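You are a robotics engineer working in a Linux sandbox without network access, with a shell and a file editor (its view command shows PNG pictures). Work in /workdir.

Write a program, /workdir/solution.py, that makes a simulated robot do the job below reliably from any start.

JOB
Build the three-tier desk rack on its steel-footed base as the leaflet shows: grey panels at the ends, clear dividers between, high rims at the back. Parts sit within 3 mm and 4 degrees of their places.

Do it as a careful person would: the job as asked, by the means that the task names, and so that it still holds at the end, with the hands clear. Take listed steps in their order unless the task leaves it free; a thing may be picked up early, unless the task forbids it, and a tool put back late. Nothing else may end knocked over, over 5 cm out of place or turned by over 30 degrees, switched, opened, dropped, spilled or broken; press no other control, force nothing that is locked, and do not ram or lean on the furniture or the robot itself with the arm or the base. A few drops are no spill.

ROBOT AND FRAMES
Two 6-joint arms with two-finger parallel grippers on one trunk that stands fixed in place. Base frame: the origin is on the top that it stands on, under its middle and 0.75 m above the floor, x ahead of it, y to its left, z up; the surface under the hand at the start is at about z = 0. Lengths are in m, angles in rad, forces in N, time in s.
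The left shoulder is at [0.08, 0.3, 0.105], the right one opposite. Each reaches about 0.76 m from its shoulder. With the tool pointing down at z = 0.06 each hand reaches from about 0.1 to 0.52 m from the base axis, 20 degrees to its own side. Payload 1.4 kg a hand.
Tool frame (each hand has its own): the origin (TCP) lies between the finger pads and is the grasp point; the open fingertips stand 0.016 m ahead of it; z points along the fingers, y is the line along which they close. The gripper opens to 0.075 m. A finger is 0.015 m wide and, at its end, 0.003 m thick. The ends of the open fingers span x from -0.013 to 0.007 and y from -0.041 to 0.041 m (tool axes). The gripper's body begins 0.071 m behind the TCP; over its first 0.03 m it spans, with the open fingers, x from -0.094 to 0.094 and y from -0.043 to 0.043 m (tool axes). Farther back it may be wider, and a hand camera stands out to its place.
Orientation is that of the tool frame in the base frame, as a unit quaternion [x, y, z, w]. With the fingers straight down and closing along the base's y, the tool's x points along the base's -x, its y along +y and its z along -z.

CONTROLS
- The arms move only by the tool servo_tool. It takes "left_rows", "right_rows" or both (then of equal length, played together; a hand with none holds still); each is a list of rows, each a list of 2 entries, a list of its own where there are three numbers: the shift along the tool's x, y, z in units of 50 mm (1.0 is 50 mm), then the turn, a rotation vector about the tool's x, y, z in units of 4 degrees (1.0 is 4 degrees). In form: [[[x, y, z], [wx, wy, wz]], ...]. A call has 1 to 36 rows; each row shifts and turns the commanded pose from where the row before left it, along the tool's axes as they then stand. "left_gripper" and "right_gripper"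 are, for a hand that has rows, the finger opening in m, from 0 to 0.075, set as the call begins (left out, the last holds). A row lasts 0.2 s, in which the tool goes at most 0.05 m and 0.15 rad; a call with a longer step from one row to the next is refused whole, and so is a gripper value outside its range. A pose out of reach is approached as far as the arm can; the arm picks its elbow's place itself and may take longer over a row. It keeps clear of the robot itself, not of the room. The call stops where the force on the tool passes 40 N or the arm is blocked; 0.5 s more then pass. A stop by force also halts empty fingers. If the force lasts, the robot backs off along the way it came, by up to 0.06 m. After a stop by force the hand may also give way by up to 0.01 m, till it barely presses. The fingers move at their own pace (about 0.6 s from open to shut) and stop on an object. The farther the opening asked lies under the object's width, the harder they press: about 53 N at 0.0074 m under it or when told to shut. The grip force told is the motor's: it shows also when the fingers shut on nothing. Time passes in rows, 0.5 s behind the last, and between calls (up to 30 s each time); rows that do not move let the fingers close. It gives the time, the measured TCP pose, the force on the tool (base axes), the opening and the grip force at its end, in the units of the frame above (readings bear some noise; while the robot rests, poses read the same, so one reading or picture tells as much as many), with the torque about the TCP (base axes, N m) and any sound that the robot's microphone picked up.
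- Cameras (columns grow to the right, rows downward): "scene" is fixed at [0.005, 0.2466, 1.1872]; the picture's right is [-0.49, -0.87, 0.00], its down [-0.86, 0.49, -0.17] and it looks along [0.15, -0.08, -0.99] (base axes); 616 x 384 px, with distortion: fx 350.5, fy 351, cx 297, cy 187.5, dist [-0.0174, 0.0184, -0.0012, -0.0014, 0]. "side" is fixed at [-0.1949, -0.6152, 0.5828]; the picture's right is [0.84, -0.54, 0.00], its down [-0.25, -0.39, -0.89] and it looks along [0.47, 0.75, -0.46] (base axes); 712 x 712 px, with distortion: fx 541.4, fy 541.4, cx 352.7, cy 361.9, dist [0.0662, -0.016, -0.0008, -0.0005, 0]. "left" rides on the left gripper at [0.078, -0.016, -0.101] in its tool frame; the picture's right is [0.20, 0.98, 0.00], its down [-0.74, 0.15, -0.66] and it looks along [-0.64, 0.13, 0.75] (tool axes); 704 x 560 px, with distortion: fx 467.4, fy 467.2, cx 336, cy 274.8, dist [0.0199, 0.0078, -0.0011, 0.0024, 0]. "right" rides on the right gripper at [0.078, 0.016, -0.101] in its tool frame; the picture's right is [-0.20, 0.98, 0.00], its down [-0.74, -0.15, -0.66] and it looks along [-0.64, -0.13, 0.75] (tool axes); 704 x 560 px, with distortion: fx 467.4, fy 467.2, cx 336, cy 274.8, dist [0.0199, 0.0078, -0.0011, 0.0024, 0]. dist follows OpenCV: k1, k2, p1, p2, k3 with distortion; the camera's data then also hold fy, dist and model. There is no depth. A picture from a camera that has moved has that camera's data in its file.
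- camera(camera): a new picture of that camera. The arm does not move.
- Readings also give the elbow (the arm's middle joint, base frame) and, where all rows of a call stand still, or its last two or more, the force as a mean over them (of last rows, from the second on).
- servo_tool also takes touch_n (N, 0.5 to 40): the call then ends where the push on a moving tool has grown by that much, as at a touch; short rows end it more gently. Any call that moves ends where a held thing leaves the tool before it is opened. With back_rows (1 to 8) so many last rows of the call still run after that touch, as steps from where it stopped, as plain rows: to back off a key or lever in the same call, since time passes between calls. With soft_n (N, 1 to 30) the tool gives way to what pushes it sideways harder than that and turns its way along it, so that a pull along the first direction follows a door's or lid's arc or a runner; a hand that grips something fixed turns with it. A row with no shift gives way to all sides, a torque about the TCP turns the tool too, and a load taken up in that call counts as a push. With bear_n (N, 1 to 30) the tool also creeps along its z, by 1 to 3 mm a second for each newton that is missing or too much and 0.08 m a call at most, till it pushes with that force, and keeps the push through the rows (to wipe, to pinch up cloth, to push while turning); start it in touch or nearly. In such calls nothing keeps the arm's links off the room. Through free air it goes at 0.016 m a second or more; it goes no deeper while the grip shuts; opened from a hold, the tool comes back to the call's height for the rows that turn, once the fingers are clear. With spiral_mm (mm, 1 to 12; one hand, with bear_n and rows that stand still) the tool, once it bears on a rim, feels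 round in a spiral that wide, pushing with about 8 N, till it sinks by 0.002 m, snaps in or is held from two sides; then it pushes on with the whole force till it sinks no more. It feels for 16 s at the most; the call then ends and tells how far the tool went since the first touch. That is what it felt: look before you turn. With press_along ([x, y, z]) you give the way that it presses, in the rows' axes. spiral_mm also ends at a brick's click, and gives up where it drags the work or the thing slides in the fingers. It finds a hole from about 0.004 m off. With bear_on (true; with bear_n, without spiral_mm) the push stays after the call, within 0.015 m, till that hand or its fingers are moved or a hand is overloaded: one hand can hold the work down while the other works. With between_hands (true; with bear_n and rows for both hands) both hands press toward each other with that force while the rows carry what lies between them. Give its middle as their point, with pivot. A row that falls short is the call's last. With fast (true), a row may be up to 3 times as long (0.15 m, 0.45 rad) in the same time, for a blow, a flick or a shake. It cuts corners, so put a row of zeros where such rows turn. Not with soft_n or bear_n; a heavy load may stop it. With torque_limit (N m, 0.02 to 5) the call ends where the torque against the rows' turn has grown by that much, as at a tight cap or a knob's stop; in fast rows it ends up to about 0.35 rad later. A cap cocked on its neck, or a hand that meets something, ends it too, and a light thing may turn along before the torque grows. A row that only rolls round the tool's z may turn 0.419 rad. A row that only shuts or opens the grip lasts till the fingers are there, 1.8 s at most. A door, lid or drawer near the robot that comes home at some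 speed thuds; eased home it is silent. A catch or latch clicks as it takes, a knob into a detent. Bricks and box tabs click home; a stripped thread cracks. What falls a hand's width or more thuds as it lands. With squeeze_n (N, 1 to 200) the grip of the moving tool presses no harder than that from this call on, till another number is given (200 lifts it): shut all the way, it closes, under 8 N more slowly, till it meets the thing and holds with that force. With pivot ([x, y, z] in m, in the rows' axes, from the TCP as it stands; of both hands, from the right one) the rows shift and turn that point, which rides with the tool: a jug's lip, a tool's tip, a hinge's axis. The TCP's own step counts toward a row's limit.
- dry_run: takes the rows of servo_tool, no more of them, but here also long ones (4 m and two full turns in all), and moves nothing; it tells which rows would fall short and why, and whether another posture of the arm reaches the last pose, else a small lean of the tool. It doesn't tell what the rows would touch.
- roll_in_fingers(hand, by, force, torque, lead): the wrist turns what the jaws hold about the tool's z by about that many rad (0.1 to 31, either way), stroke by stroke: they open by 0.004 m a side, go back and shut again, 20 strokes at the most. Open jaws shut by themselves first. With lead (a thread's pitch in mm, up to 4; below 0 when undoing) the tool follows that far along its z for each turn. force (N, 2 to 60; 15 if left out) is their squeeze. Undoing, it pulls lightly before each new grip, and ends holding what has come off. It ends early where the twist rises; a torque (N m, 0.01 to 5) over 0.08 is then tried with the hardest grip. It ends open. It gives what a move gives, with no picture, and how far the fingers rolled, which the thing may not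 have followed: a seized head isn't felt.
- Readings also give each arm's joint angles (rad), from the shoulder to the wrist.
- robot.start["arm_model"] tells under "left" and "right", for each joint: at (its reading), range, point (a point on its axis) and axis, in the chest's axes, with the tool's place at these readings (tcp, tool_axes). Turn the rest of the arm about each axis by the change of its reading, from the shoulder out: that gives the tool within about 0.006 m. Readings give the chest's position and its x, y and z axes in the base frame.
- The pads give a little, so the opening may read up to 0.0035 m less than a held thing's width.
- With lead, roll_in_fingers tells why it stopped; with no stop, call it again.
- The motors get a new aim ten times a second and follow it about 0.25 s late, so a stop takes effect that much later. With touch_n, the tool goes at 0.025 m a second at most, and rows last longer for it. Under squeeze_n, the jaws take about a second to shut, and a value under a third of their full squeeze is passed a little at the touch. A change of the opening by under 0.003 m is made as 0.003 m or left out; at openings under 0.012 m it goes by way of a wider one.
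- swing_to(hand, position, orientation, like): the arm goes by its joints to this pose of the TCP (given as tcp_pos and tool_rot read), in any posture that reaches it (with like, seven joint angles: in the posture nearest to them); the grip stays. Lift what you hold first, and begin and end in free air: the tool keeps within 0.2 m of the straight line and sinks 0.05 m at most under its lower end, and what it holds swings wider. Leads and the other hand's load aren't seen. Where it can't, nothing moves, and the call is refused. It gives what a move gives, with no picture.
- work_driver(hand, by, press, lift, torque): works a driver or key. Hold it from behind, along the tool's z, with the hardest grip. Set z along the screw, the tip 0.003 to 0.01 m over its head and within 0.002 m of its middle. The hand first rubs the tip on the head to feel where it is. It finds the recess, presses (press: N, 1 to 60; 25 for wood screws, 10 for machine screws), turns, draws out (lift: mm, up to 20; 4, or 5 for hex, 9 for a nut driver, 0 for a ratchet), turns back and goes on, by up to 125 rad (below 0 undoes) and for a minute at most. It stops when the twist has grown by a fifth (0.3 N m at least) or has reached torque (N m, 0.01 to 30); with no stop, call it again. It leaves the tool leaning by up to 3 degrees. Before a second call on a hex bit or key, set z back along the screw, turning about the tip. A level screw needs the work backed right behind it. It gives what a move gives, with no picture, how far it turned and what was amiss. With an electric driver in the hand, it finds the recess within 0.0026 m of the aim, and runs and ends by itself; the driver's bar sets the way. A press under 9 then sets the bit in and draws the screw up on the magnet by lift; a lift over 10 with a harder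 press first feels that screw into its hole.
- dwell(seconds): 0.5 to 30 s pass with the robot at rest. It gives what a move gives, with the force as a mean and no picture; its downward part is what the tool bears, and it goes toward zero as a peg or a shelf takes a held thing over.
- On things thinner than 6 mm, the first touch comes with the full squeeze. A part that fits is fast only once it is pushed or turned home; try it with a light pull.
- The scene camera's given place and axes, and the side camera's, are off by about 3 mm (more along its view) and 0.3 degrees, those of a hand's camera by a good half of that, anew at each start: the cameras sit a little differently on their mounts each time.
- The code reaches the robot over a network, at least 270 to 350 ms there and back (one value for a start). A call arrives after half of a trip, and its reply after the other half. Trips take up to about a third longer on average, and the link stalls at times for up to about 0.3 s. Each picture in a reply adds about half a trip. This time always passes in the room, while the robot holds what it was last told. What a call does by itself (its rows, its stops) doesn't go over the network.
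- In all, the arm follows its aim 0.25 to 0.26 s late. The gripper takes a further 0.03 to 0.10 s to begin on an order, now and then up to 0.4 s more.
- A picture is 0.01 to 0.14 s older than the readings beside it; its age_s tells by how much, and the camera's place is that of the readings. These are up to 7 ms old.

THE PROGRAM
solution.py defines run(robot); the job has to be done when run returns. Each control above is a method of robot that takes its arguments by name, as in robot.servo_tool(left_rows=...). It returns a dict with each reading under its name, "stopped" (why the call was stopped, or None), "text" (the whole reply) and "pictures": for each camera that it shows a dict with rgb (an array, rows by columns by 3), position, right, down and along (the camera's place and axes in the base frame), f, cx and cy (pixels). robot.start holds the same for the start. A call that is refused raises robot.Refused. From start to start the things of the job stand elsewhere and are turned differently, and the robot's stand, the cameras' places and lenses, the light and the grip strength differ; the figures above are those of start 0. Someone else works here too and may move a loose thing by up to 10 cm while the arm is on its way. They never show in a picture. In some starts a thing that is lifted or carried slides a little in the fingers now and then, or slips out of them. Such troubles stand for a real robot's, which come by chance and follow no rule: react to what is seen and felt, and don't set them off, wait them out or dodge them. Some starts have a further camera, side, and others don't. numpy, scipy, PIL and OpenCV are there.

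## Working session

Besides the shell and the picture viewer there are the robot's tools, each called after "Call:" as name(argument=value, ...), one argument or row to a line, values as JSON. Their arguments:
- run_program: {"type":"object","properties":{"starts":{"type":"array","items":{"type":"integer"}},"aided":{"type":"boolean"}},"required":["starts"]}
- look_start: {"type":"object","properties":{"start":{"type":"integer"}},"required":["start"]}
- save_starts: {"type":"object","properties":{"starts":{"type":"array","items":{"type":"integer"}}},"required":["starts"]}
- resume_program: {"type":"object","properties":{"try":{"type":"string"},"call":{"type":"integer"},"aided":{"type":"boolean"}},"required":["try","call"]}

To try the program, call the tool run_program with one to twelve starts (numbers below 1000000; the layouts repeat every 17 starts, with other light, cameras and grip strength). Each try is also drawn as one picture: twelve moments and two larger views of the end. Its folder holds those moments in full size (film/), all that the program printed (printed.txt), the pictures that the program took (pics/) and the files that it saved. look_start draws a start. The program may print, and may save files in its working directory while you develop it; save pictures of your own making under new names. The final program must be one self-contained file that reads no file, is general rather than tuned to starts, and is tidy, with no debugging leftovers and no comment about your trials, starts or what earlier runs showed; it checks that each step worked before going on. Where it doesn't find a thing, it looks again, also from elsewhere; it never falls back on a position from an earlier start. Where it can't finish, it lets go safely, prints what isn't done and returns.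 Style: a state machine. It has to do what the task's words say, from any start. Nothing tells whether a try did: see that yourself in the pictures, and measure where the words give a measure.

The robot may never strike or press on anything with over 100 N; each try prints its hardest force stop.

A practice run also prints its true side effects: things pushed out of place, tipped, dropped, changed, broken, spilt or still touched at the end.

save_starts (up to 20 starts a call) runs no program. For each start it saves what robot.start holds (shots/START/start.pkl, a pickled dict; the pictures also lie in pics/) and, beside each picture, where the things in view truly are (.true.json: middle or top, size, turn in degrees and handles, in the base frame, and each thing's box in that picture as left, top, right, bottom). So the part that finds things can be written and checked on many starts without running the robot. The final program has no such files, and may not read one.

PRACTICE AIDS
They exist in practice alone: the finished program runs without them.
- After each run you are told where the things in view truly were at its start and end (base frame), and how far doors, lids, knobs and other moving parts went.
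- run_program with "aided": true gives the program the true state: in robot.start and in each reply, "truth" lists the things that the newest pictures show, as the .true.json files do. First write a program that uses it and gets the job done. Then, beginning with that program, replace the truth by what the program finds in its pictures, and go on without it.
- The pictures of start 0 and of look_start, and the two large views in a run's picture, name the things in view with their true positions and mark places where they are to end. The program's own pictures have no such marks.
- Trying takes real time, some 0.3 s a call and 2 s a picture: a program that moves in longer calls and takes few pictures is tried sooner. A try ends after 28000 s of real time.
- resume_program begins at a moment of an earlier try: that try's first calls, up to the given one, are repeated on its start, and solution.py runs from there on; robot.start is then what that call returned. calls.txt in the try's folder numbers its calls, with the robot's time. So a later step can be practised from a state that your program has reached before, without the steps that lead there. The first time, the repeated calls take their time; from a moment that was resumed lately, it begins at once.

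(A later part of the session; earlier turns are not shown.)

```bash
cd /workdir/runs/016_start103; n=$(grep -n 'does not go in' log.txt | head -1 | cut -d: -f1); m=$(head -$n log.txt | grep -n '^####' | tail -1 | cut -d: -f1); sed -n "$m,$((n+150))p" log.txt | grep -v ' fit \|viewpoint' | sed 's/ \+/ /g; s/doubt/d/; s/in hand/h/' | cut -c1-175 | head -150
```

```text
#### move clear divider by right lean 10 grip [-0. -0.006 0.026] q 0.21 to [0.214 0.027 0.069] -18 on base
== approach #53 t266 real 977
 route right <lambda> (0.12, 0.4, 0.025) corners 3 gaps [42. 31.] goal [ 0.04 -0.3 1.96 1.31 -0.01 -0.04] 0.5s
 #54 t274 r n11 at [ 0.245 -0.2929 0.1523] miss [ 0.3 1.7 -0.1 | 0.40 0.32 -0.16] dq [ 2 6 -4 3 6 -6] F [0.3, -1.0, -2.0] w 0.0285
 -> rel [-13.0 2.5 -68.0 | -0.30 0.28 0.35] d [1.4 1.7 1.9] true ([0.243, -0.291, 0.055], -90.0, 0, 'est', [0.248, -0.295, 0.056])
 #56 t279 r n4 at [ 0.2426 -0.2941 0.1242] miss [ 0.1 0.5 1.0 | 0.17 0.03 0.32] dq [ 0 1 -4 4 4 4] F [2.0, -0.3, 1.7] w 0.0285
 -> rel [ -7.4 0.4 -41.5 | 0.24 -0.09 -0.41] d [1.3 1.6 1.8] true ([0.243, -0.291, 0.055], -90.0, 0, 'est', [0.248, -0.295, 0.056])
 #58 t285 r n6 at [ 0.2418 -0.295 0.0822] miss [ -0.4 -0.5 0.0 | -0.19 0.25 0.04] dq [ 0 3 -2 4 -3 1] F [0.1, -1.1, 1.5] w 0.0285
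 -> rel [ 0.0 0.3 -0.5 | 0.32 0.02 -0.22] d [1.2 1.5 1.7] true ([0.243, -0.291, 0.055], -90.0, 0, 'est', [0.248, -0.295, 0.056])
== grasp #59 t285 real 1020
 #61 t294 r n13 at [ 0.2441 -0.2966 0.1514] miss [ 1.8 -2.1 -0.9 | -0.10 -0.35 -0.16] dq [ -9 0 3 -10 -1 7] F [-1.3, 0.8, -3.1] w 0.0052
 -> off [131.9 -297.5 57.3 | 0.17 -0.16 -72.21] d [1.9 2.9 2.5] h [ -0.0 -0.1 0.1 | -0.21 0.08 -0.13] true ([133.6, -296.4, 54.6], 'yaw', -72.0, 'tilt', 0)
== carry #62 t294 real 1035
 #63 t301 l n13 at [0.2801 0.2854 0.3333] miss [ -0.1 -1.9 -0.7 | -0.48 0.12 -0.42] dq [-2 0 3 1 -9 1] F [0.6, -1.8, 1.7] w 0.0278
 route right <lambda> (0.12, 0.4, 0.025) corners 4 gaps [33. 8.] goal [1.13 0.35 1.34 1.28 0.02 0.13] 2.8s
 #64 t311 r n27 at [0.2151 0.025 0.14 ] miss [ 2.4 3.4 -1.0 | 0.85 -0.17 -0.02] dq [ -4 2 1 -18 4 3] F [-0.8, -2.2, -2.1] w 0.0052
== align #64 t311 real 1062
 -> off [ -0.9 3.6 40.9 | -0.05 -0.65 -0.54] d [1. 1.5 1.9] h [ 0.1 -0.0 0.3 | -0.19 0.38 -0.13] true ([-0.1, 5.0, 39.6], 'yaw', 0.0, 'tilt', 1)
 route left <lambda> (0.12, 0.4, 0.025) corners 4 gaps [94. 45.] goal [-1.68 -0.55 2.22 1.15 0.77 0.93] 0.9s
 #66 t324 l n25 at [0.1282 0.1126 0.1507] miss [ 1.1 0.4 0.5 | -0.32 -0.06 0.36] dq [ 5 -4 1 -2 2 1] F [1.2, -0.6, 2.0] w 0.0278
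 -> off [ -1.0 4.8 40.1 | 0.45 -0.84 -0.61] d [0.8 0.5 0.5] h [ -0.5 -0.1 0.7 | -0.08 -0.07 -0.12] true ([-1.1, 4.7, 39.6], 'yaw', 0.0, 'tilt', 1)
 #68 t328 r n3 at [0.2112 0.0195 0.1425] miss [ 1.0 1.6 0.6 | 0.28 -0.24 -0.24] dq [ 0 2 -5 -3 -2 -4] F [0.4, 0.1, -1.9] w 0.0052
 #69 t329 r n2 at [0.2103 0.0169 0.1419] miss [ 0.0 -0.8 0.1 | -0.25 -0.05 0.24] dq [ 0 1 -1 4 -2 4] F [2.7, 4.2, 0.8] w 0.0052
 #70 t331 r n4 at [0.2089 0.0153 0.1162] miss [ -1.1 -2.5 -1.2 | -0.56 0.25 0.17] dq [0 0 6 6 0 3] F [2.5, 5.0, 1.1] w 0.0052
 #71 t332 r n2 at [0.2108 0.0212 0.1166] miss [ -0.6 -0.2 -0.8 | 0.09 -0.10 0.44] dq [ 2 -4 9 -7 0 6] F [-2.2, -4.5, -3.0] w 0.0052
 -> off [ -0.9 -2.5 21.0 | -0.14 -1.53 0.09] d [0.7 0.6 0.7] h [ -0.4 -0.1 0.5 | -0.05 -0.02 -0.10] true ([-0.8, -2.6, 20.6], 'yaw', 1.0, 'tilt', 2)
 -> off [ -0.9 -2.2 21.0 | -0.23 -1.63 -0.27] d [0.6 0.4 0.5] h [ -0.5 -0.1 0.7 | 0.03 0.06 0.16] true ([-1.1, -1.6, 20.6], 'yaw', 1.0, 'tilt', 2)
 #74 t339 r n2 at [0.2145 0.02 0.1169] miss [ 2.0 -0.7 -0.4 | -0.22 -0.12 -0.48] dq [-4 3 -3 2 -4 -3] F [-1.9, -3.2, -2.2] w 0.0052
 #75 t340 r n2 at [0.214 0.0202 0.1169] miss [ 1.0 -0.5 0.0 | -0.15 -0.32 0.01] dq [ 0 0 0 0 -6 1] F [-2.0, -3.4, -2.9] w 0.0052
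 #76 t342 r n2 at [0.2134 0.0205 0.1169] miss [ 0.3 -0.2 0.0 | -0.06 -0.12 -0.02] dq [ 0 0 0 0 -2 0] F [-2.3, -4.1, -1.8] w 0.0052
 -> off [ 2.5 -1.9 21.3 | 0.08 0.07 -0.33] d [0.6 0.5 0.6] h [ -0.4 -0.1 0.6 | 0.05 0.09 0.16] true ([3.0, -1.3, 20.6], 'yaw', 1.0, 'tilt', 0)
 -> off [ 2.6 -1.5 21.0 | 0.06 0.06 -0.47] d [0.6 0.4 0.4] h [ -0.6 -0.1 0.7 | 0.07 0.12 0.26] true ([3.0, -1.3, 20.6], 'yaw', 1.0, 'tilt', 0)
 #79 t348 r n2 at [0.2149 0.0214 0.1178] miss [ 1.6 1.2 0.2 | -0.04 -0.25 0.11] dq [ 0 6 -9 2 -4 3] F [-2.8, -5.2, -3.0] w 0.0052
 #80 t349 r n2 at [0.2131 0.0201 0.1178] miss [ -0.5 -0.4 0.0 | -0.08 0.13 0.02] dq [0 0 0 2 2 0] F [-1.7, -3.4, -2.5] w 0.0052
 -> off [ 0.3 -2.0 22.1 | -0.07 0.84 0.05] d [0.6 0.5 0.5] h [ -0.5 -0.2 0.7 | 0.08 0.13 0.27] true ([0.1, -2.3, 21.6], 'yaw', 1.0, 'tilt', 1)
 -> off [ 0.4 -1.8 21.8 | -0.10 0.84 -0.01] d [0.5 0.3 0.4] h [ -0.6 -0.2 0.8 | 0.08 0.17 0.32] true ([-0.2, -1.3, 21.6], 'yaw', 1.0, 'tilt', 1)
== seat #82 t349 real 1157
 #83 t357 r n6 at [0.2123 0.019 0.1106] miss [ -1.2 -1.3 4.8 | -0.52 0.57 0.13] dq [ -1 6 -26 34 5 3] F [1.4, 3.9, 8.9] w 0.0052
 #84 t362 r n21 at [0.2116 0.0197 0.1122] miss [ -0.9 -1.2 7.5 | 0.63 0.06 0.10] dq [ -2 -15 -9 15 6 3] F [0.4, 3.1, 3.1] w 0.0052
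 #85 t364 r n6 at [0.2111 0.0192 0.1313] miss [ -0.2 -0.5 -0.9 | -0.13 0.04 0.24] dq [ 0 0 4 -1 0 4] F [-1.6, -1.8, -3.4] w 0.0052
== align #85 t364 real 1175
 -> off [ -1.8 -2.9 35.4 | 0.54 0.09 0.49] d [0.6 0.5 0.6] h [ -0.6 -0.2 0.8 | 0.07 0.18 0.30] true ([-1.8, -2.9, 35.6], 'yaw', 2.0, 'tilt', 1)
 #87 t371 l n4 at [0.1032 0.0701 0.1764] miss [ -1.5 1.0 -0.4 | 0.28 0.13 -0.48] dq [-3 -1 -1 5 -4 -4] F [-0.5, 0.0, -2.1] w 0.0278
 -> off [ -1.9 -2.8 35.6 | 0.57 0.09 0.57] d [0.5 0.4 0.4] h [ -0.7 -0.2 0.8 | 0.05 0.14 0.22] true ([-2.1, -1.9, 35.6], 'yaw', 1.0, 'tilt', 1)
 #89 t376 r n3 at [0.2101 0.0174 0.1411] miss [ -1.5 0.5 -0.9 | -0.08 0.05 0.29] dq [ 4 0 3 -2 0 1] F [-3.3, -4.6, -3.0] w 0.0052
 #90 t377 r n2 at [0.2112 0.0164 0.1425] miss [ -0.3 -0.2 0.4 | -0.14 0.07 0.03] dq [ 1 2 -4 5 0 0] F [-0.2, -0.4, -3.1] w 0.0052
 #91 t379 r n4 at [0.2116 0.0167 0.1203] miss [ -0.0 -0.3 2.6 | 0.09 -0.04 0.13] dq [ 0 -2 -7 8 0 3] F [0.9, 4.3, 1.6] w 0.0052
 #92 t380 r n2 at [0.2149 0.022 0.1178] miss [ 1.7 1.3 -0.1 | 0.25 -0.16 0.30] dq [-2 3 -4 -4 1 7] F [-3.4, -4.8, -3.4] w 0.0052
 #93 t382 r n2 at [0.2136 0.0207 0.1167] miss [ 0.4 0.3 -1.0 | -0.00 0.32 -0.17] dq [-3 4 -2 0 5 -1] F [3.0, 4.6, 0.8] w 0.0052
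 -> off [ 1.2 -1.1 20.9 | 0.05 0.71 -0.41] d [0.5 0.5 0.6] h [ -0.6 -0.2 0.8 | 0.06 0.15 0.23] true ([0.8, -1.0, 20.6], 'yaw', 1.0, 'tilt', 1)
 -> off [ 1.0 -1.2 20.9 | 0.04 0.73 -0.32] d [0.5 0.3 0.4] h [ -0.6 -0.2 0.7 | 0.03 0.16 0.15] true ([0.8, -1.0, 20.6], 'yaw', 1.0, 'tilt', 1)
== seat #95 t382 real 1223
 #96 t388 r n5 at [0.2123 0.0169 0.1118] miss [ -1.3 -3.3 6.0 | 0.02 -0.15 -0.01] dq [ 0 -16 -2 17 -2 0] F [2.4, 4.2, 5.3] w 0.0052
 #97 t394 r n21 at [0.2126 0.0172 0.1119] miss [ -0.1 -3.7 7.2 | 0.45 -0.24 -0.25] dq [ -4 -22 1 12 0 0] F [1.7, 4.2, 4.3] w 0.0052
 #98 t396 r n6 at [0.2117 0.0168 0.1321] miss [ -0.6 -0.5 0.2 | -0.08 0.18 0.24] dq [ 0 0 -1 3 3 4] F [-2.2, -2.6, -3.5] w 0.0052
== align #98 t396 real 1239
 -> off [ -0.1 -5.6 36.4 | 0.47 0.06 -0.07] d [0.5 0.4 0.5] h [ -0.6 -0.2 0.7 | 0.03 0.16 0.14] true ([0.1, -5.4, 36.6], 'yaw', 1.0, 'tilt', 0)
 route left <lambda> (0.12, 0.4, 0.025) corners 3 gaps [39. 37.] goal [-1.37 -0.75 2.56 0.81 0.28 -1.2 ] 2.2s
 #100 t408 l n14 at [0.1786 0.1294 0.0987] miss [ 0.3 0.5 0.9 | 0.01 0.05 0.45] dq [ 0 3 -5 5 3 8] F [-2.4, -1.6, 2.5] w 0.0278
 -> off [ 0.0 -5.4 36.6 | 0.52 0.03 0.07] d [0.4 0.4 0.4] h [ -0.6 -0.1 0.7 | 0.03 0.10 0.05] true ([0.7, -4.2, 37.6], 'yaw', 1.0, 'tilt', 1)
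 #102 t412 r n2 at [0.2116 0.0158 0.1418] miss [ -0.1 -1.1 -0.2 | 0.19 -0.11 0.09] dq [-1 -8 12 -8 0 3] F [-2.8, -4.7, -3.2] w 0.0052
 #103 t414 r n4 at [0.2115 0.0161 0.1143] miss [ -0.3 -0.8 -3.4 | -0.50 0.24 0.00] dq [ 0 6 5 -2 0 0] F [-0.5, 0.2, 1.2] w 0.0052
 #104 t415 r n2 at [0.2139 0.0218 0.1167] miss [ 0.8 1.6 -0.7 | -0.01 0.00 0.03] dq [ 0 7 -7 0 0 1] F [-3.1, -5.0, -1.8] w 0.0052
 #105 t417 r n2 at [0.2131 0.0208 0.1181] miss [ -0.1 0.6 0.6 | 0.25 0.00 0.04] dq [ 0 -2 0 -2 2 0] F [1.6, 5.5, 0.6] w 0.0052
 -> off [ 0.3 -1.9 21.6 | 0.35 0.31 -0.19] d [0.5 0.5 0.6] h [ -0.6 -0.2 0.6 | 0.04 0.10 0.05] true ([0.8, -1.0, 21.6], 'yaw', 1.0, 'tilt', 0)
 -> off [ 0.2 -1.6 21.2 | 0.31 0.31 -0.08] d [0.4 0.4 0.4] h [ -0.6 -0.2 0.6 | 0.01 0.11 -0.00] true ([0.8, -1.0, 21.6], 'yaw', 1.0, 'tilt', 0)
== seat #107 t417 real 1311
 #108 t423 r n5 at [0.2121 0.0183 0.1109] miss [ -1.2 -2.3 5.2 | -0.29 0.15 -0.00] dq [ 0 -5 -14 25 0 0] F [1.2, 2.1, 7.8] w 0.0052
 #109 t428 r n21 at [0.2113 0.018 0.1112] miss [ -1.3 -2.9 6.5 | 0.55 0.32 -0.28] dq [ -5 -19 0 13 9 -2] F [0.5, 3.7, 3.8] w 0.0052
 #110 t430 r n6 at [0.2109 0.0173 0.1312] miss [ -0.2 -0.7 -0.0 | -0.15 0.05 0.25] dq [0 0 0 3 0 4] F [-1.7, -1.2, -3.2] w 0.0052
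== align #110 t430 real 1332
 -> off [ -1.6 -5.6 35.6 | 0.36 0.52 -0.10] d [0.5 0.5 0.6] h [ -0.6 -0.2 0.6 | 0.01 0.11 0.00] true ([-1.2, -4.1, 35.6], 'yaw', 0.0, 'tilt', 1)
 route left <lambda> (0.12, 0.4, 0.025) corners 3 gaps [37. 35.] goal [-1.61 -0.22 1.86 1.21 0.32 0.17] 0.2s
 #112 t438 l n10 at [0.0926 0.06 0.1682] miss [ 0.9 -0.7 1.0 | -0.10 -0.20 -0.24] dq [ 1 0 -3 -1 2 -7] F [1.7, 2.1, -3.4] w 0.0278
 -> off [ -1.5 -5.3 35.6 | 0.31 0.52 -0.26] d [0.5 0.3 0.4] h [ -0.7 -0.2 0.7 | 0.02 0.14 0.06] true ([-1.2, -4.1, 35.6], 'yaw', 0.0, 'tilt', 1)
 #114 t442 r n3 at [0.2125 0.015 0.1426] miss [ 0.6 -1.7 0.6 | 0.01 -0.02 -0.05] dq [-3 -5 5 0 0 3] F [-3.1, -4.2, -4.1] w 0.0052
 #115 t443 r n2 at [0.213 0.0157 0.1416] miss [ 0.6 -0.8 -0.4 | -0.22 -0.23 0.07] dq [ 0 0 2 0 -5 2] F [-2.0, -5.7, -2.7] w 0.0052
 #116 t445 r n4 at [0.2115 0.016 0.1186] miss [ -0.9 -0.5 0.9 | -0.09 0.28 0.06] dq [ 0 0 -3 7 4 1] F [2.4, 4.9, 0.3] w 0.0052
 #117 t446 r n2 at [0.2144 0.0217 0.1179] miss [ 0.6 1.3 0.1 | 0.37 -0.18 0.01] dq [ 0 -1 1 -7 0 0] F [-3.9, -4.3, -3.0] w 0.0052
 #118 t448 r n2 at [0.2133 0.0209 0.1178] miss [ -0.5 0.6 -0.1 | -0.04 0.28 0.04] dq [ 0 4 -5 4 4 0] F [-2.6, -5.0, -3.4] w 0.0052
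 #119 t449 r n2 at [0.2143 0.0204 0.1178] miss [ 0.1 -0.0 -0.0 | -0.00 -0.02 0.11] dq [0 0 0 0 0 2] F [-2.1, -3.0, -2.9] w 0.0052
 -> off [ 2.0 -1.3 22.8 | 0.16 1.18 -0.10] d [0.4 0.4 0.5] h [ -0.7 -0.2 0.7 | 0.03 0.15 0.07] true ([1.7, -0.1, 22.6], 'yaw', 0.0, 'tilt', 1)
 -> off [ 1.8 -1.1 22.5 | 0.11 1.18 -0.14] d [0.4 0.3 0.4] h [ -0.7 -0.2 0.7 | 0.03 0.19 0.09] true ([1.7, -0.1, 22.6], 'yaw', 0.0, 'tilt', 1)
== seat #121 t449 real 1382
 #122 t456 r n6 at [0.2136 0.0175 0.1107] miss [ -0.7 -2.3 4.9 | -0.91 0.28 -0.02] dq [ 0 6 -28 38 -3 0] F [1.1, 4.4, 11.2] w 0.0052
 #123 t461 r n21 at [0.2116 0.0166 0.1121] miss [ -1.0 -4.2 7.3 | 0.14 -0.11 -0.02] dq [ -3 -20 -2 19 0 2] F [1.9, 4.8, 3.8] w 0.0052
!! TROUBLE the clear divider does not go in
== recover #123 t461 real 1397
 #124 t464 r n10 at [0.2104 0.0168 0.163 ] miss [ -1.2 0.2 -1.0 | 0.06 0.30 0.24] dq [ 1 -1 5 -3 6 2] F [-4.2, -3.9, -4.1] w 0.0052
== identify #126 t464 real 1453
 shades [('shelf', -1.0, 64), ('shelf', -0.99, 92), ('base', 1.0, 65), ('holde', 0.0, 0), ('grey ', -0.13, 2), ('clear', 0.3, 2), ('grey ', -0.15, 2), ('grey ', 0.07, 2), ('cl
 found shelf [ 0.1623 0.5293 -0. ] -82.9
 found shelf [ 0.473 0.402 -0.0001] -91.1
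 found base [0.2499 0.0156 0.0079] -17.3
 found holder [ 0.2491 -0.2286 0.0001] -89.9
 found leaflet [ 0.5413 -0.0681 0.0002] -100.9
== choose #126 t464 real 1453
== carry #126 t464 real 1453
 route left <lambda> (0.12, 0.4, 0.025) corners None gaps [34. 82.] goal [ 0.3 -0.6 1.65 1.35 -0.2 1.7 ] 6.3s
 route left <lambda> (0.2, 0.8, 0.025) corners 5 gaps [34. 82.] goal [ 0.3 -0.6 1.65 1.35 -0.2 1.7 ] 0.9s
 #128 t507 l n30 at [0.2783 0.2851 0.3331] miss [ -1.7 -1.6 0.5 | 0.29 0.08 0.13] dq [-18 -5 -4 6 18 12] F [-0.8, -1.0, -3.6] w 0.0278
 #129 t508 r n2 at [0.2136 0.0197 0.1512] miss [ 0.4 -0.3 -2.3 | -0.25 0.33 -0.09] dq [-3 5 3 -1 3 1] F [-0.6, -0.3, 0.6] w 0.0052
== align #129 t508 real 1530
 -> off [ 0.9 -3.1 55.6 | -0.68 0.19 -0.08] d [0.5 0.9 0.9] h [ -0.4 -0.2 0.7 | 0.05 0.37 0.10] true ([1.4, -2.9, 54.6], 'yaw', 1.0, 'tilt', 1)
 #131 t516 l n10 at [0.3156 0.1139 0.145 ] miss [ 0.7 0.9 -0.2 | -0.49 0.09 0.29] dq [ 6 2 4 -2 -8 -5] F [0.2, 1.6, 1.4] w 0.0278
 -> off [ 1.1 -2.6 54.8 | -0.82 0.18 0.01] d [0.4 0.5 0.6] h [ -0.7 -0.2 1.1 | 0.05 0.48 0.07] true ([1.4, -2.9, 53.6], 'yaw', 1.0, 'tilt', 1)
 #133 t521 r n2 at [0.2124 0.0157 0.1431] miss [ 0.1 -0.4 1.0 | 0.19 -0.21 0.23] dq [ 0 -6 4 -2 -1 4] F [2.4, 4.6, 2.1] w 0.0052
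 #134 t522 r n2 at [0.2123 0.0154 0.1412] miss [ 0.1 -0.5 -0.9 | -0.10 -0.06 -0.12] dq [ 0 -1 5 -3 -2 -2] F [-0.1, -0.1, 1.4] w 0.0052
 #135 t524 r n4 at [0.2127 0.0164 0.1175] miss [ 0.4 -0.2 -0.2 | -0.11 -0.18 -0.44] dq [ 0 0 1 -1 -5 -7] F [0.2, -0.1, 1.0] w 0.0052
 #136 t526 r n2 at [0.2136 0.0216 0.1204] miss [ 0.1 1.6 2.7 | 0.57 -0.08 -0.01] dq [ 0 -3 -6 0 3 -1] F [-2.8, -5.4, -2.7] w 0.0052
 #137 t527 r n2 at [0.2131 0.0204 0.1172] miss [ -0.6 0.4 -0.5 | -0.05 0.07 0.17] dq [2 2 0 0 1 1] F [-0.5, -1.5, -0.1] w 0.0052
 -> off [ 0.4 -1.3 21.1 | 0.11 0.51 0.06] d [0.4 0.6 0.7] h [ -0.6 -0.2 1.0 | 0.04 0.51 0.07] true ([0.8, -1.0, 20.6], 'yaw', 1.0, 'tilt', 1)
 -> off [ 0.4 -1.0 20.9 | 0.19 0.42 0.10] d [0.4 0.5 0.5] h [ -0.7 -0.2 1.0 | 0.08 0.43 0.04] true ([0.8, -1.0, 20.6], 'yaw', 1.0, 'tilt', 1)
== seat #139 t527 real 1586
 #140 t534 r n5 at [0.2132 0.0183 0.1115] miss [ -0.4 -1.7 5.7 | -0.18 0.20 0.01] dq [ -2 -3 -19 26 2 2] F [1.7, 4.0, 9.8] w 0.0052
 #141 t540 r n21 at [0.2129 0.0173 0.1122] miss [ -0.1 -3.1 7.4 | 0.40 0.13 -0.34] dq [ -6 -17 -7 18 5 -1] F [1.5, 3.9, 5.2] w 0.0052
 #142 t542 r n6 at [0.2118 0.0161 0.1308] miss [ -0.9 -1.1 -1.4 | -0.29 0.22 0.11] dq [0 0 5 1 2 1] F [-1.8, -2.0, -2.5] w 0.0052
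== align #142 t542 real 1607
 -> off [ -1.1 -6.0 34.4 | -0.01 0.35 -0.04] d [0.4 0.5 0.6] h [ -0.6 -0.2 1.0 | 0.06 0.46 0.05] true ([-0.8, -5.7, 34.6], 'yaw', 1.0, 'tilt', 0)
 -> off [ -1.3 -5.7 34.5 | 0.06 0.29 0.02] d [0.4 0.4 0.4] h [ -0.7 -0.2 1.0 | 0.07 0.39 0.00] true ([-0.8, -5.7, 34.6], 'yaw', 1.0, 'tilt', 0)
 #145 t548 r n3 at [0.2119 0.0149 0.1415] miss [ -0.2 -1.5 -0.6 | 0.13 0.07 0.25] dq [-2 -8 13 -6 3 6] F [-2.9, -4.0, -3.0] w 0.0052
 #146 t550 r n2 at [0.212 0.0151 0.1414] miss [ -0.2 -0.9 -0.4 | -0.28 0.09 0.24] dq [0 1 0 4 0 4] F [-2.4, -2.9, -2.8] w 0.0052
 #147 t552 r n4 at [0.2123 0.0161 0.115 ] miss [ -0.2 -0.3 -2.7 | -0.23 0.17 -0.22] dq [ 0 3 7 -5 0 -4] F [0.9, -0.1, 1.0] w 0.0052
 #148 t553 r n2 at [0.2131 0.0209 0.1168] miss [ -0.6 1.2 -0.8 | 0.08 0.36 -0.12] dq [ 0 5 -3 0 6 -3] F [-3.1, -4.4, -3.1] w 0.0052
 #149 t555 r n2 at [0.2141 0.0209 0.1173] miss [ -0.2 0.6 0.5 | 0.11 -0.03 -0.07] dq [ 1 0 -2 0 0 -2] F [-3.0, -4.5, -2.3] w 0.0052
 #150 t556 r n2 at [0.2133 0.0181 0.1178] miss [ -0.6 -1.8 0.5 | -0.41 0.13 0.38] dq [ 0 0 -2 10 0 7] F [-3.2, -4.6, -2.8] w 0.0052
 -> off [ 1.0 -3.6 21.8 | -0.24 0.92 0.41] d [0.4 0.5 0.6] h [ -0.7 -0.2 0.9 | 0.07 0.41 0.01] true ([1.4, -2.9, 21.6], 'yaw', 1.0, 'tilt', 1)
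 -> off [ 1.0 -3.3 21.7 | -0.19 0.86 0.44] d [0.4 0.4 0.4] h [ -0.8 -0.2 0.9 | 0.09 0.37 -0.01] true ([1.4, -2.9, 21.6], 'yaw', 1.0, 'tilt', 1)
 #153 t561 r n2 at [0.2135 0.0182 0.1175] miss [ -0.8 -1.6 -0.4 | -0.21 0.12 -0.03] dq [ 0 -3 6 2 0 0] F [-1.5, -6.0, -3.8] w 0.0052
 #154 t562 r n2 at [0.2142 0.0195 0.1184] miss [ -0.2 -0.4 0.4 | 0.04 -0.02 0.00] dq [ 0 -3 2 0 0 0] F [-3.9, -5.0, -2.2] w 0.0052
 -> off [ 0.9 -1.9 22.5 | 0.02 0.97 -0.24] d [0.4 0.4 0.5] h [ -0.7 -0.2 0.9 | 0.08 0.39 -0.01] true ([1.1, -1.9, 22.6], 'yaw', 1.0, 'tilt', 1)
 -> off [ 0.9 -1.6 22.3 | 0.05 0.93 -0.21] d [0.3 0.4 0.4] h [ -0.8 -0.2 0.9 | 0.10 0.36 -0.03] true ([1.1, -1.9, 22.6], 'yaw', 0.0, 'tilt', 1)
== seat #156 t562 real 1663
 #157 t568 r n6 at [0.2139 0.0189 0.1113] miss [ -0.4 -0.5 5.4 | -0.64 0.33 -0.01] dq [ 0 10 -35 37 0 0] F [1.2, 2.2, 9.2] w 0.0052
 #158 t574 r n21 at [0.2125 0.0178 0.1121] miss [ -0.4 -2.6 7.3 | 0.66 0.10 -0.05] dq [ -5 -20 -3 13 7 3] F [2.0, 4.6, 4.1] w 0.0052
 #159 t576 r n6 at [0.2127 0.0188 0.1341] miss [ 0.4 1.0 2.0 | 0.26 -0.12 0.01] dq [ 0 0 -8 3 0 0] F [-0.8, -2.0, -2.8] w 0.0052
== align #159 t576 real 1685
 -> off [ -0.3 -2.3 38.0 | 1.01 0.10 -0.05] d [0.4 0.5 0.5] h [ -0.8 -0.2 0.9 | 0.09 0.38 -0.03] true ([0.1, -2.3, 37.6], 'yaw', 1.0, 'tilt', 1)
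 route left <lambda> (0.12, 0.4, 0.025) corners None gaps [59. 39.] goal [-1.73 -0.33 2.05 1.08 0.35 0.31] 3.3s
 route left <lambda> (0.2, 0.8, 0.025) corners None gaps [59. 39.] goal [-1.73 -0.33 2.05 1.08 0.35 0.31] 3.3s
 route left <lambda> (0.2, 0.8, 0.015) corners None gaps [59. 39.] goal [-1.73 -0.33 2.05 1.08 0.35 0.31] 4.5s
```

```bash
cd /workdir; ls; wc -l src/*.py; cat dev/build.sh
```

```text
dev
pics
runs
shots
solution.py
src
src_v1
start0
view
   194 src/a_geometry.py
   108 src/b_shapes.py
   228 src/c_vision.py
   187 src/d_world.py
   275 src/e_arm.py
   274 src/f_route.py
   285 src/g_plan.py
   136 src/h_survey.py
   508 src/i_machine.py
  2195 total
#!/bin/sh
# build.sh extra files...  -> solution.py
cd /workdir; cat src/[a-z]_*.py "$@" > solution.py; python -c "import ast;ast.parse(open('/workdir/solution.py').read())"
```

```bash
cd /workdir; cat src/i_machine.py
```

```text
# ---------------------------------------------------------------- looking for things

NUDGE = sigmas([10, 10, 0], [0, 0, 3])
SLIDE = sigmas([6, 0.1, 6], [0.7, 6, 0.3])
CREEP = sigmas([0.6, 0.02, 0.6], [0.12, 0.7, 0.05])
ASKEW = sigmas([1.5, 1.5, 4], [2, 2, 1])
CHARTED = sigmas([12, 12, 5], [0.3, 0.3, 4])
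SHOVED = sigmas([18, 18, 1], [0.3, 0.3, 6])
SHOVES = [frame([0.05 * (i + j / 2), 0.043 * j, 0])
          for i, j in itertools.product(range(-2, 3), repeat=2) if abs(i + j) < 3]
NEAR, FAR = 0.23, 0.42


class Eyes:
    """Takes pictures, and keeps what is believed of the things in step with them."""

    def __init__(self, world):
        self.world, self.fixed = world, [name for name in world.cameras if name not in SIDES]

    def look(self, name, *wanted, loose=None):
        """Takes a picture and learns from it; returns the fits by thing."""
        return self.study(self.world.picture(name), wanted, loose)

    def study(self, picture, wanted=(), loose=None, ignored=None):
        """Fits all that stands on the table, then the wanted parts singly. Wanted things may
        have been nudged or have slid in the fingers; a loose one may sit askew."""
        world, fits = self.world, {}
        for thing in world.things:
            if thing.parent is None and thing is not ignored:
                slack = (NUDGE, np.eye(4)) if set(thing.family()) & set(wanted) else None
                fits[thing] = world.see(picture, thing.family(), slack)
        for thing in wanted:
            if isinstance(thing.parent, Arm):
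                fits[thing] = world.see(picture, [thing], (SLIDE, inv(thing.pose)))
            elif thing.parent:
                fits[thing] = world.see(picture, [thing], (ASKEW, np.eye(4)) if thing is loose else None)
        picture.eye = world.cameras[picture.name].where()
        return fits

    def watch(self, arms, things, afresh=False, distance=NEAR):
        """Takes one of the arms to where its camera sees the things best, and returns it."""
        views = [(*viewpoint(arm, things, afresh, distance), arm) for arm in arms if not arm.load]
        return next((arm for joints, _, arm in sorted(views, key=lambda view: view[1])
                     if joints is not None and go(arm, joints)), None)

    def confirm(self, thing):
        """Looks for a part from up to three good places; tells whether it was seen."""
        for afresh in (False, True, True):
            arm = self.watch(self.world.arms.values(), [thing], afresh)
            if arm and self.look(arm.side, thing, loose=thing)[thing].found():
                return True
        return False

    def locate(self, thing, guesses, sigma, pictures):
        """Gives a thing the one of some guessed poses that fits the pictures best."""
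        trials = []
        for guess in guesses:
            thing.put(guess, sigma)
            trials.append((guess, [self.world.fit(picture, thing.family()) for picture in pictures]))
        guess, fits = max(trials, key=lambda trial: sum(fit.evidence() for fit in trial[1]))
        thing.put(guess, sigma)
        return max(fits, key=Fit.evidence)

    def seek(self, thing):
        """Looks from afar for a thing that may have been moved; tells whether it was found."""
        world, last = self.world, thing.pose
        for afresh in (False, True):
            arm = self.watch(world.arms.values(), thing.family(), afresh, FAR)
            pictures = [world.picture(name) for name in self.fixed + ([arm.side] if arm else [])]
            for picture in pictures:
                self.study(picture, ignored=thing)
            fit = self.locate(thing, [shove @ last for shove in SHOVES], SHOVED, pictures)
            if fit.found() and fit.score > 0.55:
                world.accept(fit)
                for picture in pictures:
                    world.see(picture, thing.family())
                return True
            thing.put(last, CHARTED)
        return False

    def face(self, thing, pictures):
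        """Turns a thing half round if it fits the pictures better so; tells how clear that is."""
        scores = []
        for _ in range(2):
            thing.put(thing.pose @ HALF_TURN, CHARTED)
            scores.append(sum(self.world.fit(picture, thing.family()).score for picture in pictures))
        if scores[0] > scores[1]:
            thing.put(thing.pose @ HALF_TURN, CHARTED)
        return abs(scores[0] - scores[1])

    def place(self, wanted, chart, fixed):
        """Gives each wanted thing its likeliest place by a chart and the fixed cameras' pictures."""
        world = self.world
        unplaced, world.lost = world.lost, list(wanted)
        for thing in wanted:
            guesses = chart.candidates(thing.shape, world.things)[:6 if thing.shape is HOLDER else 1]
            guesses += [thing.pose] * (thing.shape is HOLDER and thing not in unplaced)
            if not guesses:
                continue
            world.lost.remove(thing)
            thing.put(lift(guesses[0], 0.004), CHARTED)
            if thing.shape in (SHELF, BASE):
                self.face(thing, fixed)
            else:
                if guesses[1:]:
                    self.locate(thing, guesses, CHARTED, fixed[-len(self.fixed):])
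                thing.rest()
            for picture in fixed:
                world.see(picture, thing.family())

    def examine(self, thing, afresh):
        """A close picture that shows a thing, or None; and whether it shows how it is turned."""
        world, family = self.world, thing.family()
        arm = self.watch(world.arms.values(), family[1:] or family, afresh)
        if arm is None:
            return None, False
        picture = world.picture(arm.side)
        self.study(picture, ignored=thing)
        if thing.shape is HOLDER:
            self.locate(thing, thing.pose @ frame(np.outer([0, -0.044, 0.044], X)), CHARTED, [picture])
        plain = self.face(thing, [picture]) > 0.05
        found = world.see(picture, family, (NUDGE, np.eye(4))).found()
        picture.eye = world.cameras[arm.side].where()
        return picture if found else None, plain


# ---------------------------------------------------------------- the job

ROUGHLY = sigmas(1.5, 1)
ENTRY = {PANEL: 0.0157, SHELF: 0.008}
OFF_RIM = {PANEL: (0, -0.004), SHELF: (0, 0)}
LEADING_EDGE = {PANEL: frame(-0.049 * Z), SHELF: np.eye(4), BASE: np.eye(4)}
CLOSELY = {PANEL: sigmas([0.8, 1.2, 2], [1, 1.2, 0.8]), SHELF: sigmas([0.8, 1, 2], [1, 0.6, 0.4]),
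           BASE: sigmas(2, 1)}
WIGGLE = np.array([(2.5, 0), (-2.5, 0), (-2.5, -2), (4.5, -2), (4.5, 1), (-4.5, 1), (0, 0)]) / 1000
RAISED = np.array([0, -0.25, 1.65, 1.35, 0, 0])
MOST_TRIES, MOST_ATTEMPTS = 4, 14


class Builder:
    """The state machine: each state is a method that returns the next one, or None at the end."""

    def __init__(self, robot):
        self.world = world = World(robot)
        self.eyes, self.setbacks = Eyes(world), (Trouble, robot.Refused, ValueError, IndexError)
        self.trays = [world.add("shelf", SHELF, np.eye(4), CHARTED) for _ in range(3)]
        self.leaflet = world.add("leaflet", LEAFLET, np.eye(4), CHARTED)
        self.holder = world.add("holder", HOLDER, np.eye(4), CHARTED)
        self.panels = [world.add("panel", PANEL, place, sigmas([0.7, 0.7, 0.3], [0.4, 0.8, 0.4]),
                                 self.holder) for place in HOLDER_PLACES]
        for rank, panel in enumerate(self.panels):
            panel.grey = rank >= 2
        world.lost = self.trays + [self.leaflet, self.holder]
        self.shades, self.unverified = {}, []
        self.base, self.sited, self.move, self.observers = None, False, None, []
        self.tries = 0          # to seat the present part
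        self.attempts = 0       # plans and setbacks since the rack last grew
        self.rechecked = False  # whether the things of the present move were sought and found

    def work(self):
        state = self.begin
        while state:
            try:
                state = state()
            except self.setbacks as trouble:
                print(f"Setback in {state.__name__}: {trouble}")
                self.attempts += 1
                state = self.recover if self.attempts < 1.5 * MOST_ATTEMPTS else self.give_up

    # ------------------------------------------------------------ how things stand

    def rack(self):
        """The trays that are in place, from the base up."""
        return [thing for thing in self.base.family() if thing.shape is not PANEL]

    def lose(self, thing):
        """Forgets where a thing is, and raises the alarm."""
        thing.move_under(None, CHARTED)
        self.world.lost.append(thing)
        raise Trouble(f"the {thing.name} is not where it should be")

    def expect(self, name, *wanted):
        """Tells whether a new picture shows the wanted things; it is a setback if what they
        stand on is plainly not there."""
        fits = self.eyes.look(name, *wanted)
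        for root in (thing.root() for thing in wanted):
            if root.parent is None and fits[root].missing() and not self.rechecked:
                raise Trouble(f"the {root.name} is not where it was")
        return all(fits[thing].found() for thing in wanted)

    def sort_panels(self):
        """Takes the lightest panels in the holder for the clear ones; tells if that is plain."""
        shade = {panel: np.mean(self.shades[panel] or 0) for panel in self.holder.family()[1:]}
        panels, clear = sorted(shade, key=shade.get, reverse=True), sum(not p.grey for p in shade)
        for rank, panel in enumerate(panels):
            panel.grey = rank >= clear
            panel.name = "grey panel" if panel.grey else "clear divider"
        return clear in (0, len(panels)) or (all(self.shades[panel] for panel in panels)
                                             and shade[panels[clear - 1]] > shade[panels[clear]] + 0.1)

    def verify(self, thing):
        """Looks closely at a thing, from up to three places, till it is plain what it is."""
        seen = False
        self.shades.update({member: [] for member in thing.family()})
        for afresh in (False, True, True):
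            picture, plain = self.eyes.examine(thing, afresh)
            if picture and thing is self.holder:
                for panel, values in lightness(picture, thing.family()[1:]).items():
                    self.shades[panel] += values
                plain = self.sort_panels()
            elif picture:
                self.shades[thing] += values_on(picture, tones(picture)[..., 0], thing, LEDGE)
                plain = plain and len(self.shades[thing]) > 30
            seen = seen or picture is not None
            if picture and plain:
                break
        return seen

    # ------------------------------------------------------------ handling

    def held_at(self, height, aside=(0, 0)):
        """Arguments for a glide that brings the held thing to a height over its place, and
        aside from it along the axes of its support."""
        move, thing = self.move, self.move.thing
        pose = lift(move.target() @ frame(np.r_[aside, 0] @ move.place[:3, :3]), height)
        return pose @ inv(thing.pose), thing.pose @ LEADING_EDGE[thing.shape], CLOSELY[thing.shape]

    def push(self, way, force):
        """Sets the held thing upright, lowers it by some way at the most, and presses on it."""
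        move, thing, edge = self.move, self.move.thing, LEADING_EDGE[self.move.thing.shape]
        miss = twist(inv(move.target() @ edge) @ thing.where() @ edge)
        miss[2:5] = max(miss[2] - way, 0), 0, 0
        move.arm.press(move.target() @ edge @ untwist(miss) @ inv(thing.pose @ edge), force)
        thing.loosen(CREEP, inv(thing.pose))

    def observe(self):
        for name in self.observers:
            self.eyes.look(name, self.move.support, self.move.thing)

    def fall(self):
        """Takes it that the thing has fallen straight down: on a place of its move, or the table."""
        move, thing = self.move, self.move.thing
        move.arm.load, at = None, thing.where()
        for place, support in (move.origin, (move.place, move.support)):
            if support and norm((support.where() @ place - at)[:2, 3]) < 0.04:
                return thing.put(place, (1 if thing.shape is PANEL else 3) * ASKEW, support)
        height = self.world.level(at[None, :3, 3])[0] - thing.corners()[0, 2]
        thing.put(frame(np.r_[at[:2, 3], height], heading(at) * Z), CHARTED)
        if thing.shape is PANEL:
            self.world.lost.append(thing)

    def lay_down(self, arm):
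        """Lowers what a hand holds onto whatever is under it, and takes it as left there."""
        if arm.load and arm.pinches():
            depths = np.arange(0, 0.5, 0.003)
            spheres = place_balls(lift(arm.load.where(), -depths), LOAD_BALLS[arm.load.shape])
            gaps = np.minimum(box_gaps(spheres, surroundings(self.world, [arm.load])), heights(spheres))
            arm.follow(arm.line(lift(arm.where(), -depths[(gaps <= 0).argmax()]), 0.005), free=False)
        if arm.load:
            arm.load.move_under(None, CHARTED)
        arm.load = None

    def draw_back(self, arm):
        """Lifts a hand out from among the things, with its fingers open unless it holds one."""
        if not arm.load and arm.opening < OPENING:
            arm.set_fingers(OPENING)
        hand = coarse_balls(arm, arm.joints())[BALLS_TO_HAND:]
        if box_gaps(hand, surroundings(self.world, [arm.load])) < 0:
            rise(arm, PANEL)

    # ------------------------------------------------------------ states

    def begin(self):
        """Draws both hands up and back from whatever may stand around them."""
        for arm in self.world.arms.values():
            arm.follow(np.linspace(arm.joints(), RAISED, 10)[1:], rest=0, free=False)
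        return self.survey

    def survey(self):
        """Looks over the whole table for what has no known place: with the fixed cameras while
        the arms swing aside, then with the hands' cameras."""
        world, wanted, chart, fixed = self.world, list(self.world.lost), Chart(), []
        arms = [arm for arm in world.arms.values() if not arm.load]
        self.unverified += [thing for thing in wanted if thing not in self.unverified + [self.leaflet]]
        for pan in (1.2, -0.55):
            for arm in arms:
                go_lookout(arm, pan)
            for name in self.eyes.fixed:
                fixed.append(world.picture(name))
                chart.add(fixed[-1])
        self.eyes.place(wanted, chart, fixed)
        for arm, pan in itertools.product(arms, (-0.55, 0.35, 1.2)):
            if go_lookout(arm, pan):
                picture = world.picture(arm.side)
                world.bear_on(picture)
                self.eyes.study(picture)
                chart.add(picture)
        self.eyes.place(wanted, chart, fixed)
        if world.lost:
            raise Trouble(f"the {world.lost[0].name} is nowhere to be seen")
        return self.identify

    def identify(self):
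        """Finds out how each tray is turned, which is the base, and which panels are clear."""
        while self.unverified:
            if not self.verify(self.unverified[0]):
                self.lose(self.unverified[0])
            self.unverified.pop(0)
        if self.base is None:
            self.base = max(self.trays, key=lambda tray: np.mean(self.shades[tray] + [0] * 10))
            self.base.name, self.base.shape = "base", BASE
        for tray in self.trays:
            if tray.parent is None:
                tray.rest()
        return self.choose

    def choose(self):
        """Picks the next move in the leaflet's order, unless the present one is not over."""
        move, complete = self.move, len(self.rack()) == len(self.trays)
        self.tries, self.attempts = 0, self.attempts + 1
        if move and move.arm.load:
            return self.carry
        if move and move.support and move.thing.parent is move.support and not move.made():
            return self.approach if self.attempts < MOST_ATTEMPTS else self.give_up
        if complete:
            return self.finish
        if self.attempts >= MOST_ATTEMPTS:
            return self.give_up
        if not self.sited:
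            self.move = Sites(self.world, self.base).move()
            self.sited = self.move is None
        if self.sited:
            self.move = next_move(self.world, self.base)
        if self.move.quality < -0.3:
            raise Trouble(f"no arm reaches for the {self.move.thing.name}")
        return self.approach

    def approach(self):
        """Brings the open fingers round the thing, looking on the way."""
        thing, arm, grip = self.move.thing, self.move.arm, self.move.grip
        arm.opening = OPENING
        if self.world.doubt(thing, arm).max() > 0.008 and self.eyes.watch([arm], [thing]):
            self.eyes.look(arm.side, thing)
        travel(arm, hover(arm, thing.where() @ grip, thing.shape))
        self.expect(arm.side, thing)
        arm.glide(lift(thing.where() @ grip, HOVER[thing.shape] - 0.005), np.eye(4), ROUGHLY)
        self.expect(arm.side, thing)
        arm.settle(thing.where() @ grip, np.eye(4), ROUGHLY)
        self.expect(arm.side, thing)
        if norm((thing.where() @ grip - arm.where())[:3, 3]) > 0.003:
            arm.settle(thing.where() @ grip, np.eye(4), ROUGHLY)
        return self.grasp

    def grasp(self):
        """Pinches and lifts the thing, and looks how it hangs in the fingers."""
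        thing, arm, grip = self.move.thing, self.move.arm, self.move.grip
        arm.set_fingers(0, 5)
        if not arm.pinches():
            raise Trouble(f"the fingers missed the {thing.name}")
        shift = twist(inv(arm.where()) @ thing.where() @ grip) * [1, 0, 1, 0, 1, 0]
        thing.put(untwist(shift) @ inv(grip), sigmas(0.2, 0.1), arm)
        thing.loosen(sigmas([1.5, 0.3, 1.5], [1, 1, 0.5]), grip)
        arm.load = thing
        rise(arm, thing.shape)
        if self.eyes.look(arm.side, thing)[thing].missing() and thing.shape is not PANEL:
            self.lay_down(arm)
            self.lose(thing)
        return self.carry

    def carry(self):
        """Brings the thing over its place."""
        move, thing, arm = self.move, self.move.thing, self.move.arm
        travel(arm, hover(arm, self.held_at(0)[0], thing.shape))
        thing.loosen(CREEP, inv(thing.pose))
        return self.align if move.support else self.set_down

    def set_down(self):
        """Sets a tray on the table."""
        self.eyes.look(self.move.arm.side, self.move.thing)
        self.move.arm.settle(*self.held_at(0.012), tries=2)
        self.push(0.02, 2)
        return self.release

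    def align(self):
        """Lines the thing up just over its slots. Its own hand's camera cannot tell how it has
        slid in the fingers, so the other one looks on; a panel comes down clear of the rim."""
        move, thing, arm = self.move, self.move.thing, self.move.arm
        self.observers, low = [arm.side], ENTRY[thing.shape] + 0.006
        self.expect(arm.side, move.support, thing)
        if self.eyes.watch([arm.other], [move.support, thing], self.tries > 1):
            self.observers.append(arm.other.side)
        if (not self.expect(self.observers[-1], move.support, thing) or len(self.observers) < 2
                or self.world.doubt(thing, move.support)[:2].max() > 0.002):
            self.observers += self.eyes.fixed
        for _ in range(5):
            near, high = abs(move.misses()[::2, :2]).max() < 0.008, move.misses()[:, 2].min() > low + 0.005
            if high or not near:
                arm.settle(*self.held_at(HOVER[thing.shape], OFF_RIM[thing.shape]), tries=2)
            if high and near:
                arm.glide(*self.held_at(low, OFF_RIM[thing.shape]))
            if near:
                arm.settle(*self.held_at(low))
            self.observe()
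            if near and (abs(move.misses()[::2, :2]) < [0.0013, 0.002]).all():
                break
        return self.seat

    def seat(self):
        """Feels the thing into its slots and pushes it home."""
        move, thing, arm = self.move, self.move.thing, self.move.arm
        entry = ENTRY[thing.shape]
        arm.glide(*self.held_at(entry - 0.006), step=0.003, rest=2, free=False)
        if move.misses()[:, 2].mean() > entry - 0.003:
            tools = np.array([self.held_at(entry - 0.007, aside)[0] for aside in WIGGLE])
            arm.follow(arm.solve(tools).repeat(3, 0), free=False)
        for way, force in ((0.02, 2.5), (0.002, 5), (0.002, 7)):
            if move.misses()[:, 2].mean() > entry - 0.002:
                break
            self.push(way, force)
            self.observe()
            if move.misses()[:, 2].max() < 0.004:
                break
        if move.misses()[:, 2].max() < 0.8 * entry:
            return self.release
        self.tries += 1
        if self.tries >= MOST_TRIES:
            raise Trouble(f"the {thing.name} does not go in")
        arm.glide(lift(arm.where(), 0.02), np.eye(4), ROUGHLY, step=0.005, free=False)
        return self.align

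    def release(self):
        """Lets go; a part in its slots centres itself."""
        move, thing, arm = self.move, self.move.thing, self.move.arm
        if move.support:
            thing.put(move.place, sigmas([0.7, 0.7, 1.2], 0.6), move.support)
        else:
            thing.move_under(None, sigmas(1.5, 1))
            thing.rest()
        arm.load, self.sited, self.rechecked = None, True, False
        arm.relax()
        arm.set_fingers(OPENING)
        rise(arm, thing.shape)
        return self.check

    def check(self):
        """Looks whether the thing has stayed where it was put; if it sits badly, takes it again."""
        move, thing = self.move, self.move.thing
        seen = self.eyes.look(move.arm.side, thing, loose=thing)[thing].found()
        if not seen or move.support and not move.made():
            if move.support:
                thing.put(move.place, 0.5 * ASKEW, move.support)
            if not self.eyes.confirm(thing):
                self.lose(thing)
        if move.support and not move.made():
            self.tries += 1
            if self.tries >= MOST_TRIES:
                raise Trouble(f"the {thing.name} does not sit well")
            return self.approach
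        if move.support in self.rack():
            thing.put(move.place, sigmas(0.5, 0.3), move.support)
            self.attempts = 0
        self.move = None
        return self.choose

    def finish(self):
        """Takes both hands well clear of the rack."""
        for arm in self.world.arms.values():
            retire(arm)
        print("The rack is built.")

    def recover(self):
        """Gets clear after a setback and finds out what has changed. A part that has given
        trouble again while it was held is taken back."""
        world, move = self.world, self.move
        if move and move.arm.load and not move.arm.pinches():
            self.fall()
        for arm in world.arms.values():
            self.draw_back(arm)
        if move and not world.lost:
            thing, held = move.thing, move.arm.load
            for root in dict.fromkeys(part.root() for part in (move.support, thing) if part):
                if root.parent is None and not self.eyes.seek(root):
                    self.lose(root)
            if thing.parent in self.rack() and not self.eyes.confirm(thing):
                self.lose(thing)
            if held and move.troubled:
                self.move = move.undone()
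            move.troubled, self.rechecked = bool(held), True
        if any(thing.shape is PANEL for thing in world.lost):
            return self.give_up
        return self.survey if world.lost else self.identify

    def give_up(self):
        """Sets down what is still held, draws the hands back, and tells what is not done."""
        for step, arm in itertools.product((self.lay_down, self.draw_back, retire),
                                           self.world.arms.values()):
            with contextlib.suppress(*self.setbacks):
                step(arm)
        placed = self.base.family() if self.base else []
        left = [thing.name for thing in self.trays + self.panels
                if thing not in placed or self.move and thing is self.move.thing]
        print("Not done; not in place:", ", ".join(left))


def run(robot):
    Builder(robot).work()
```

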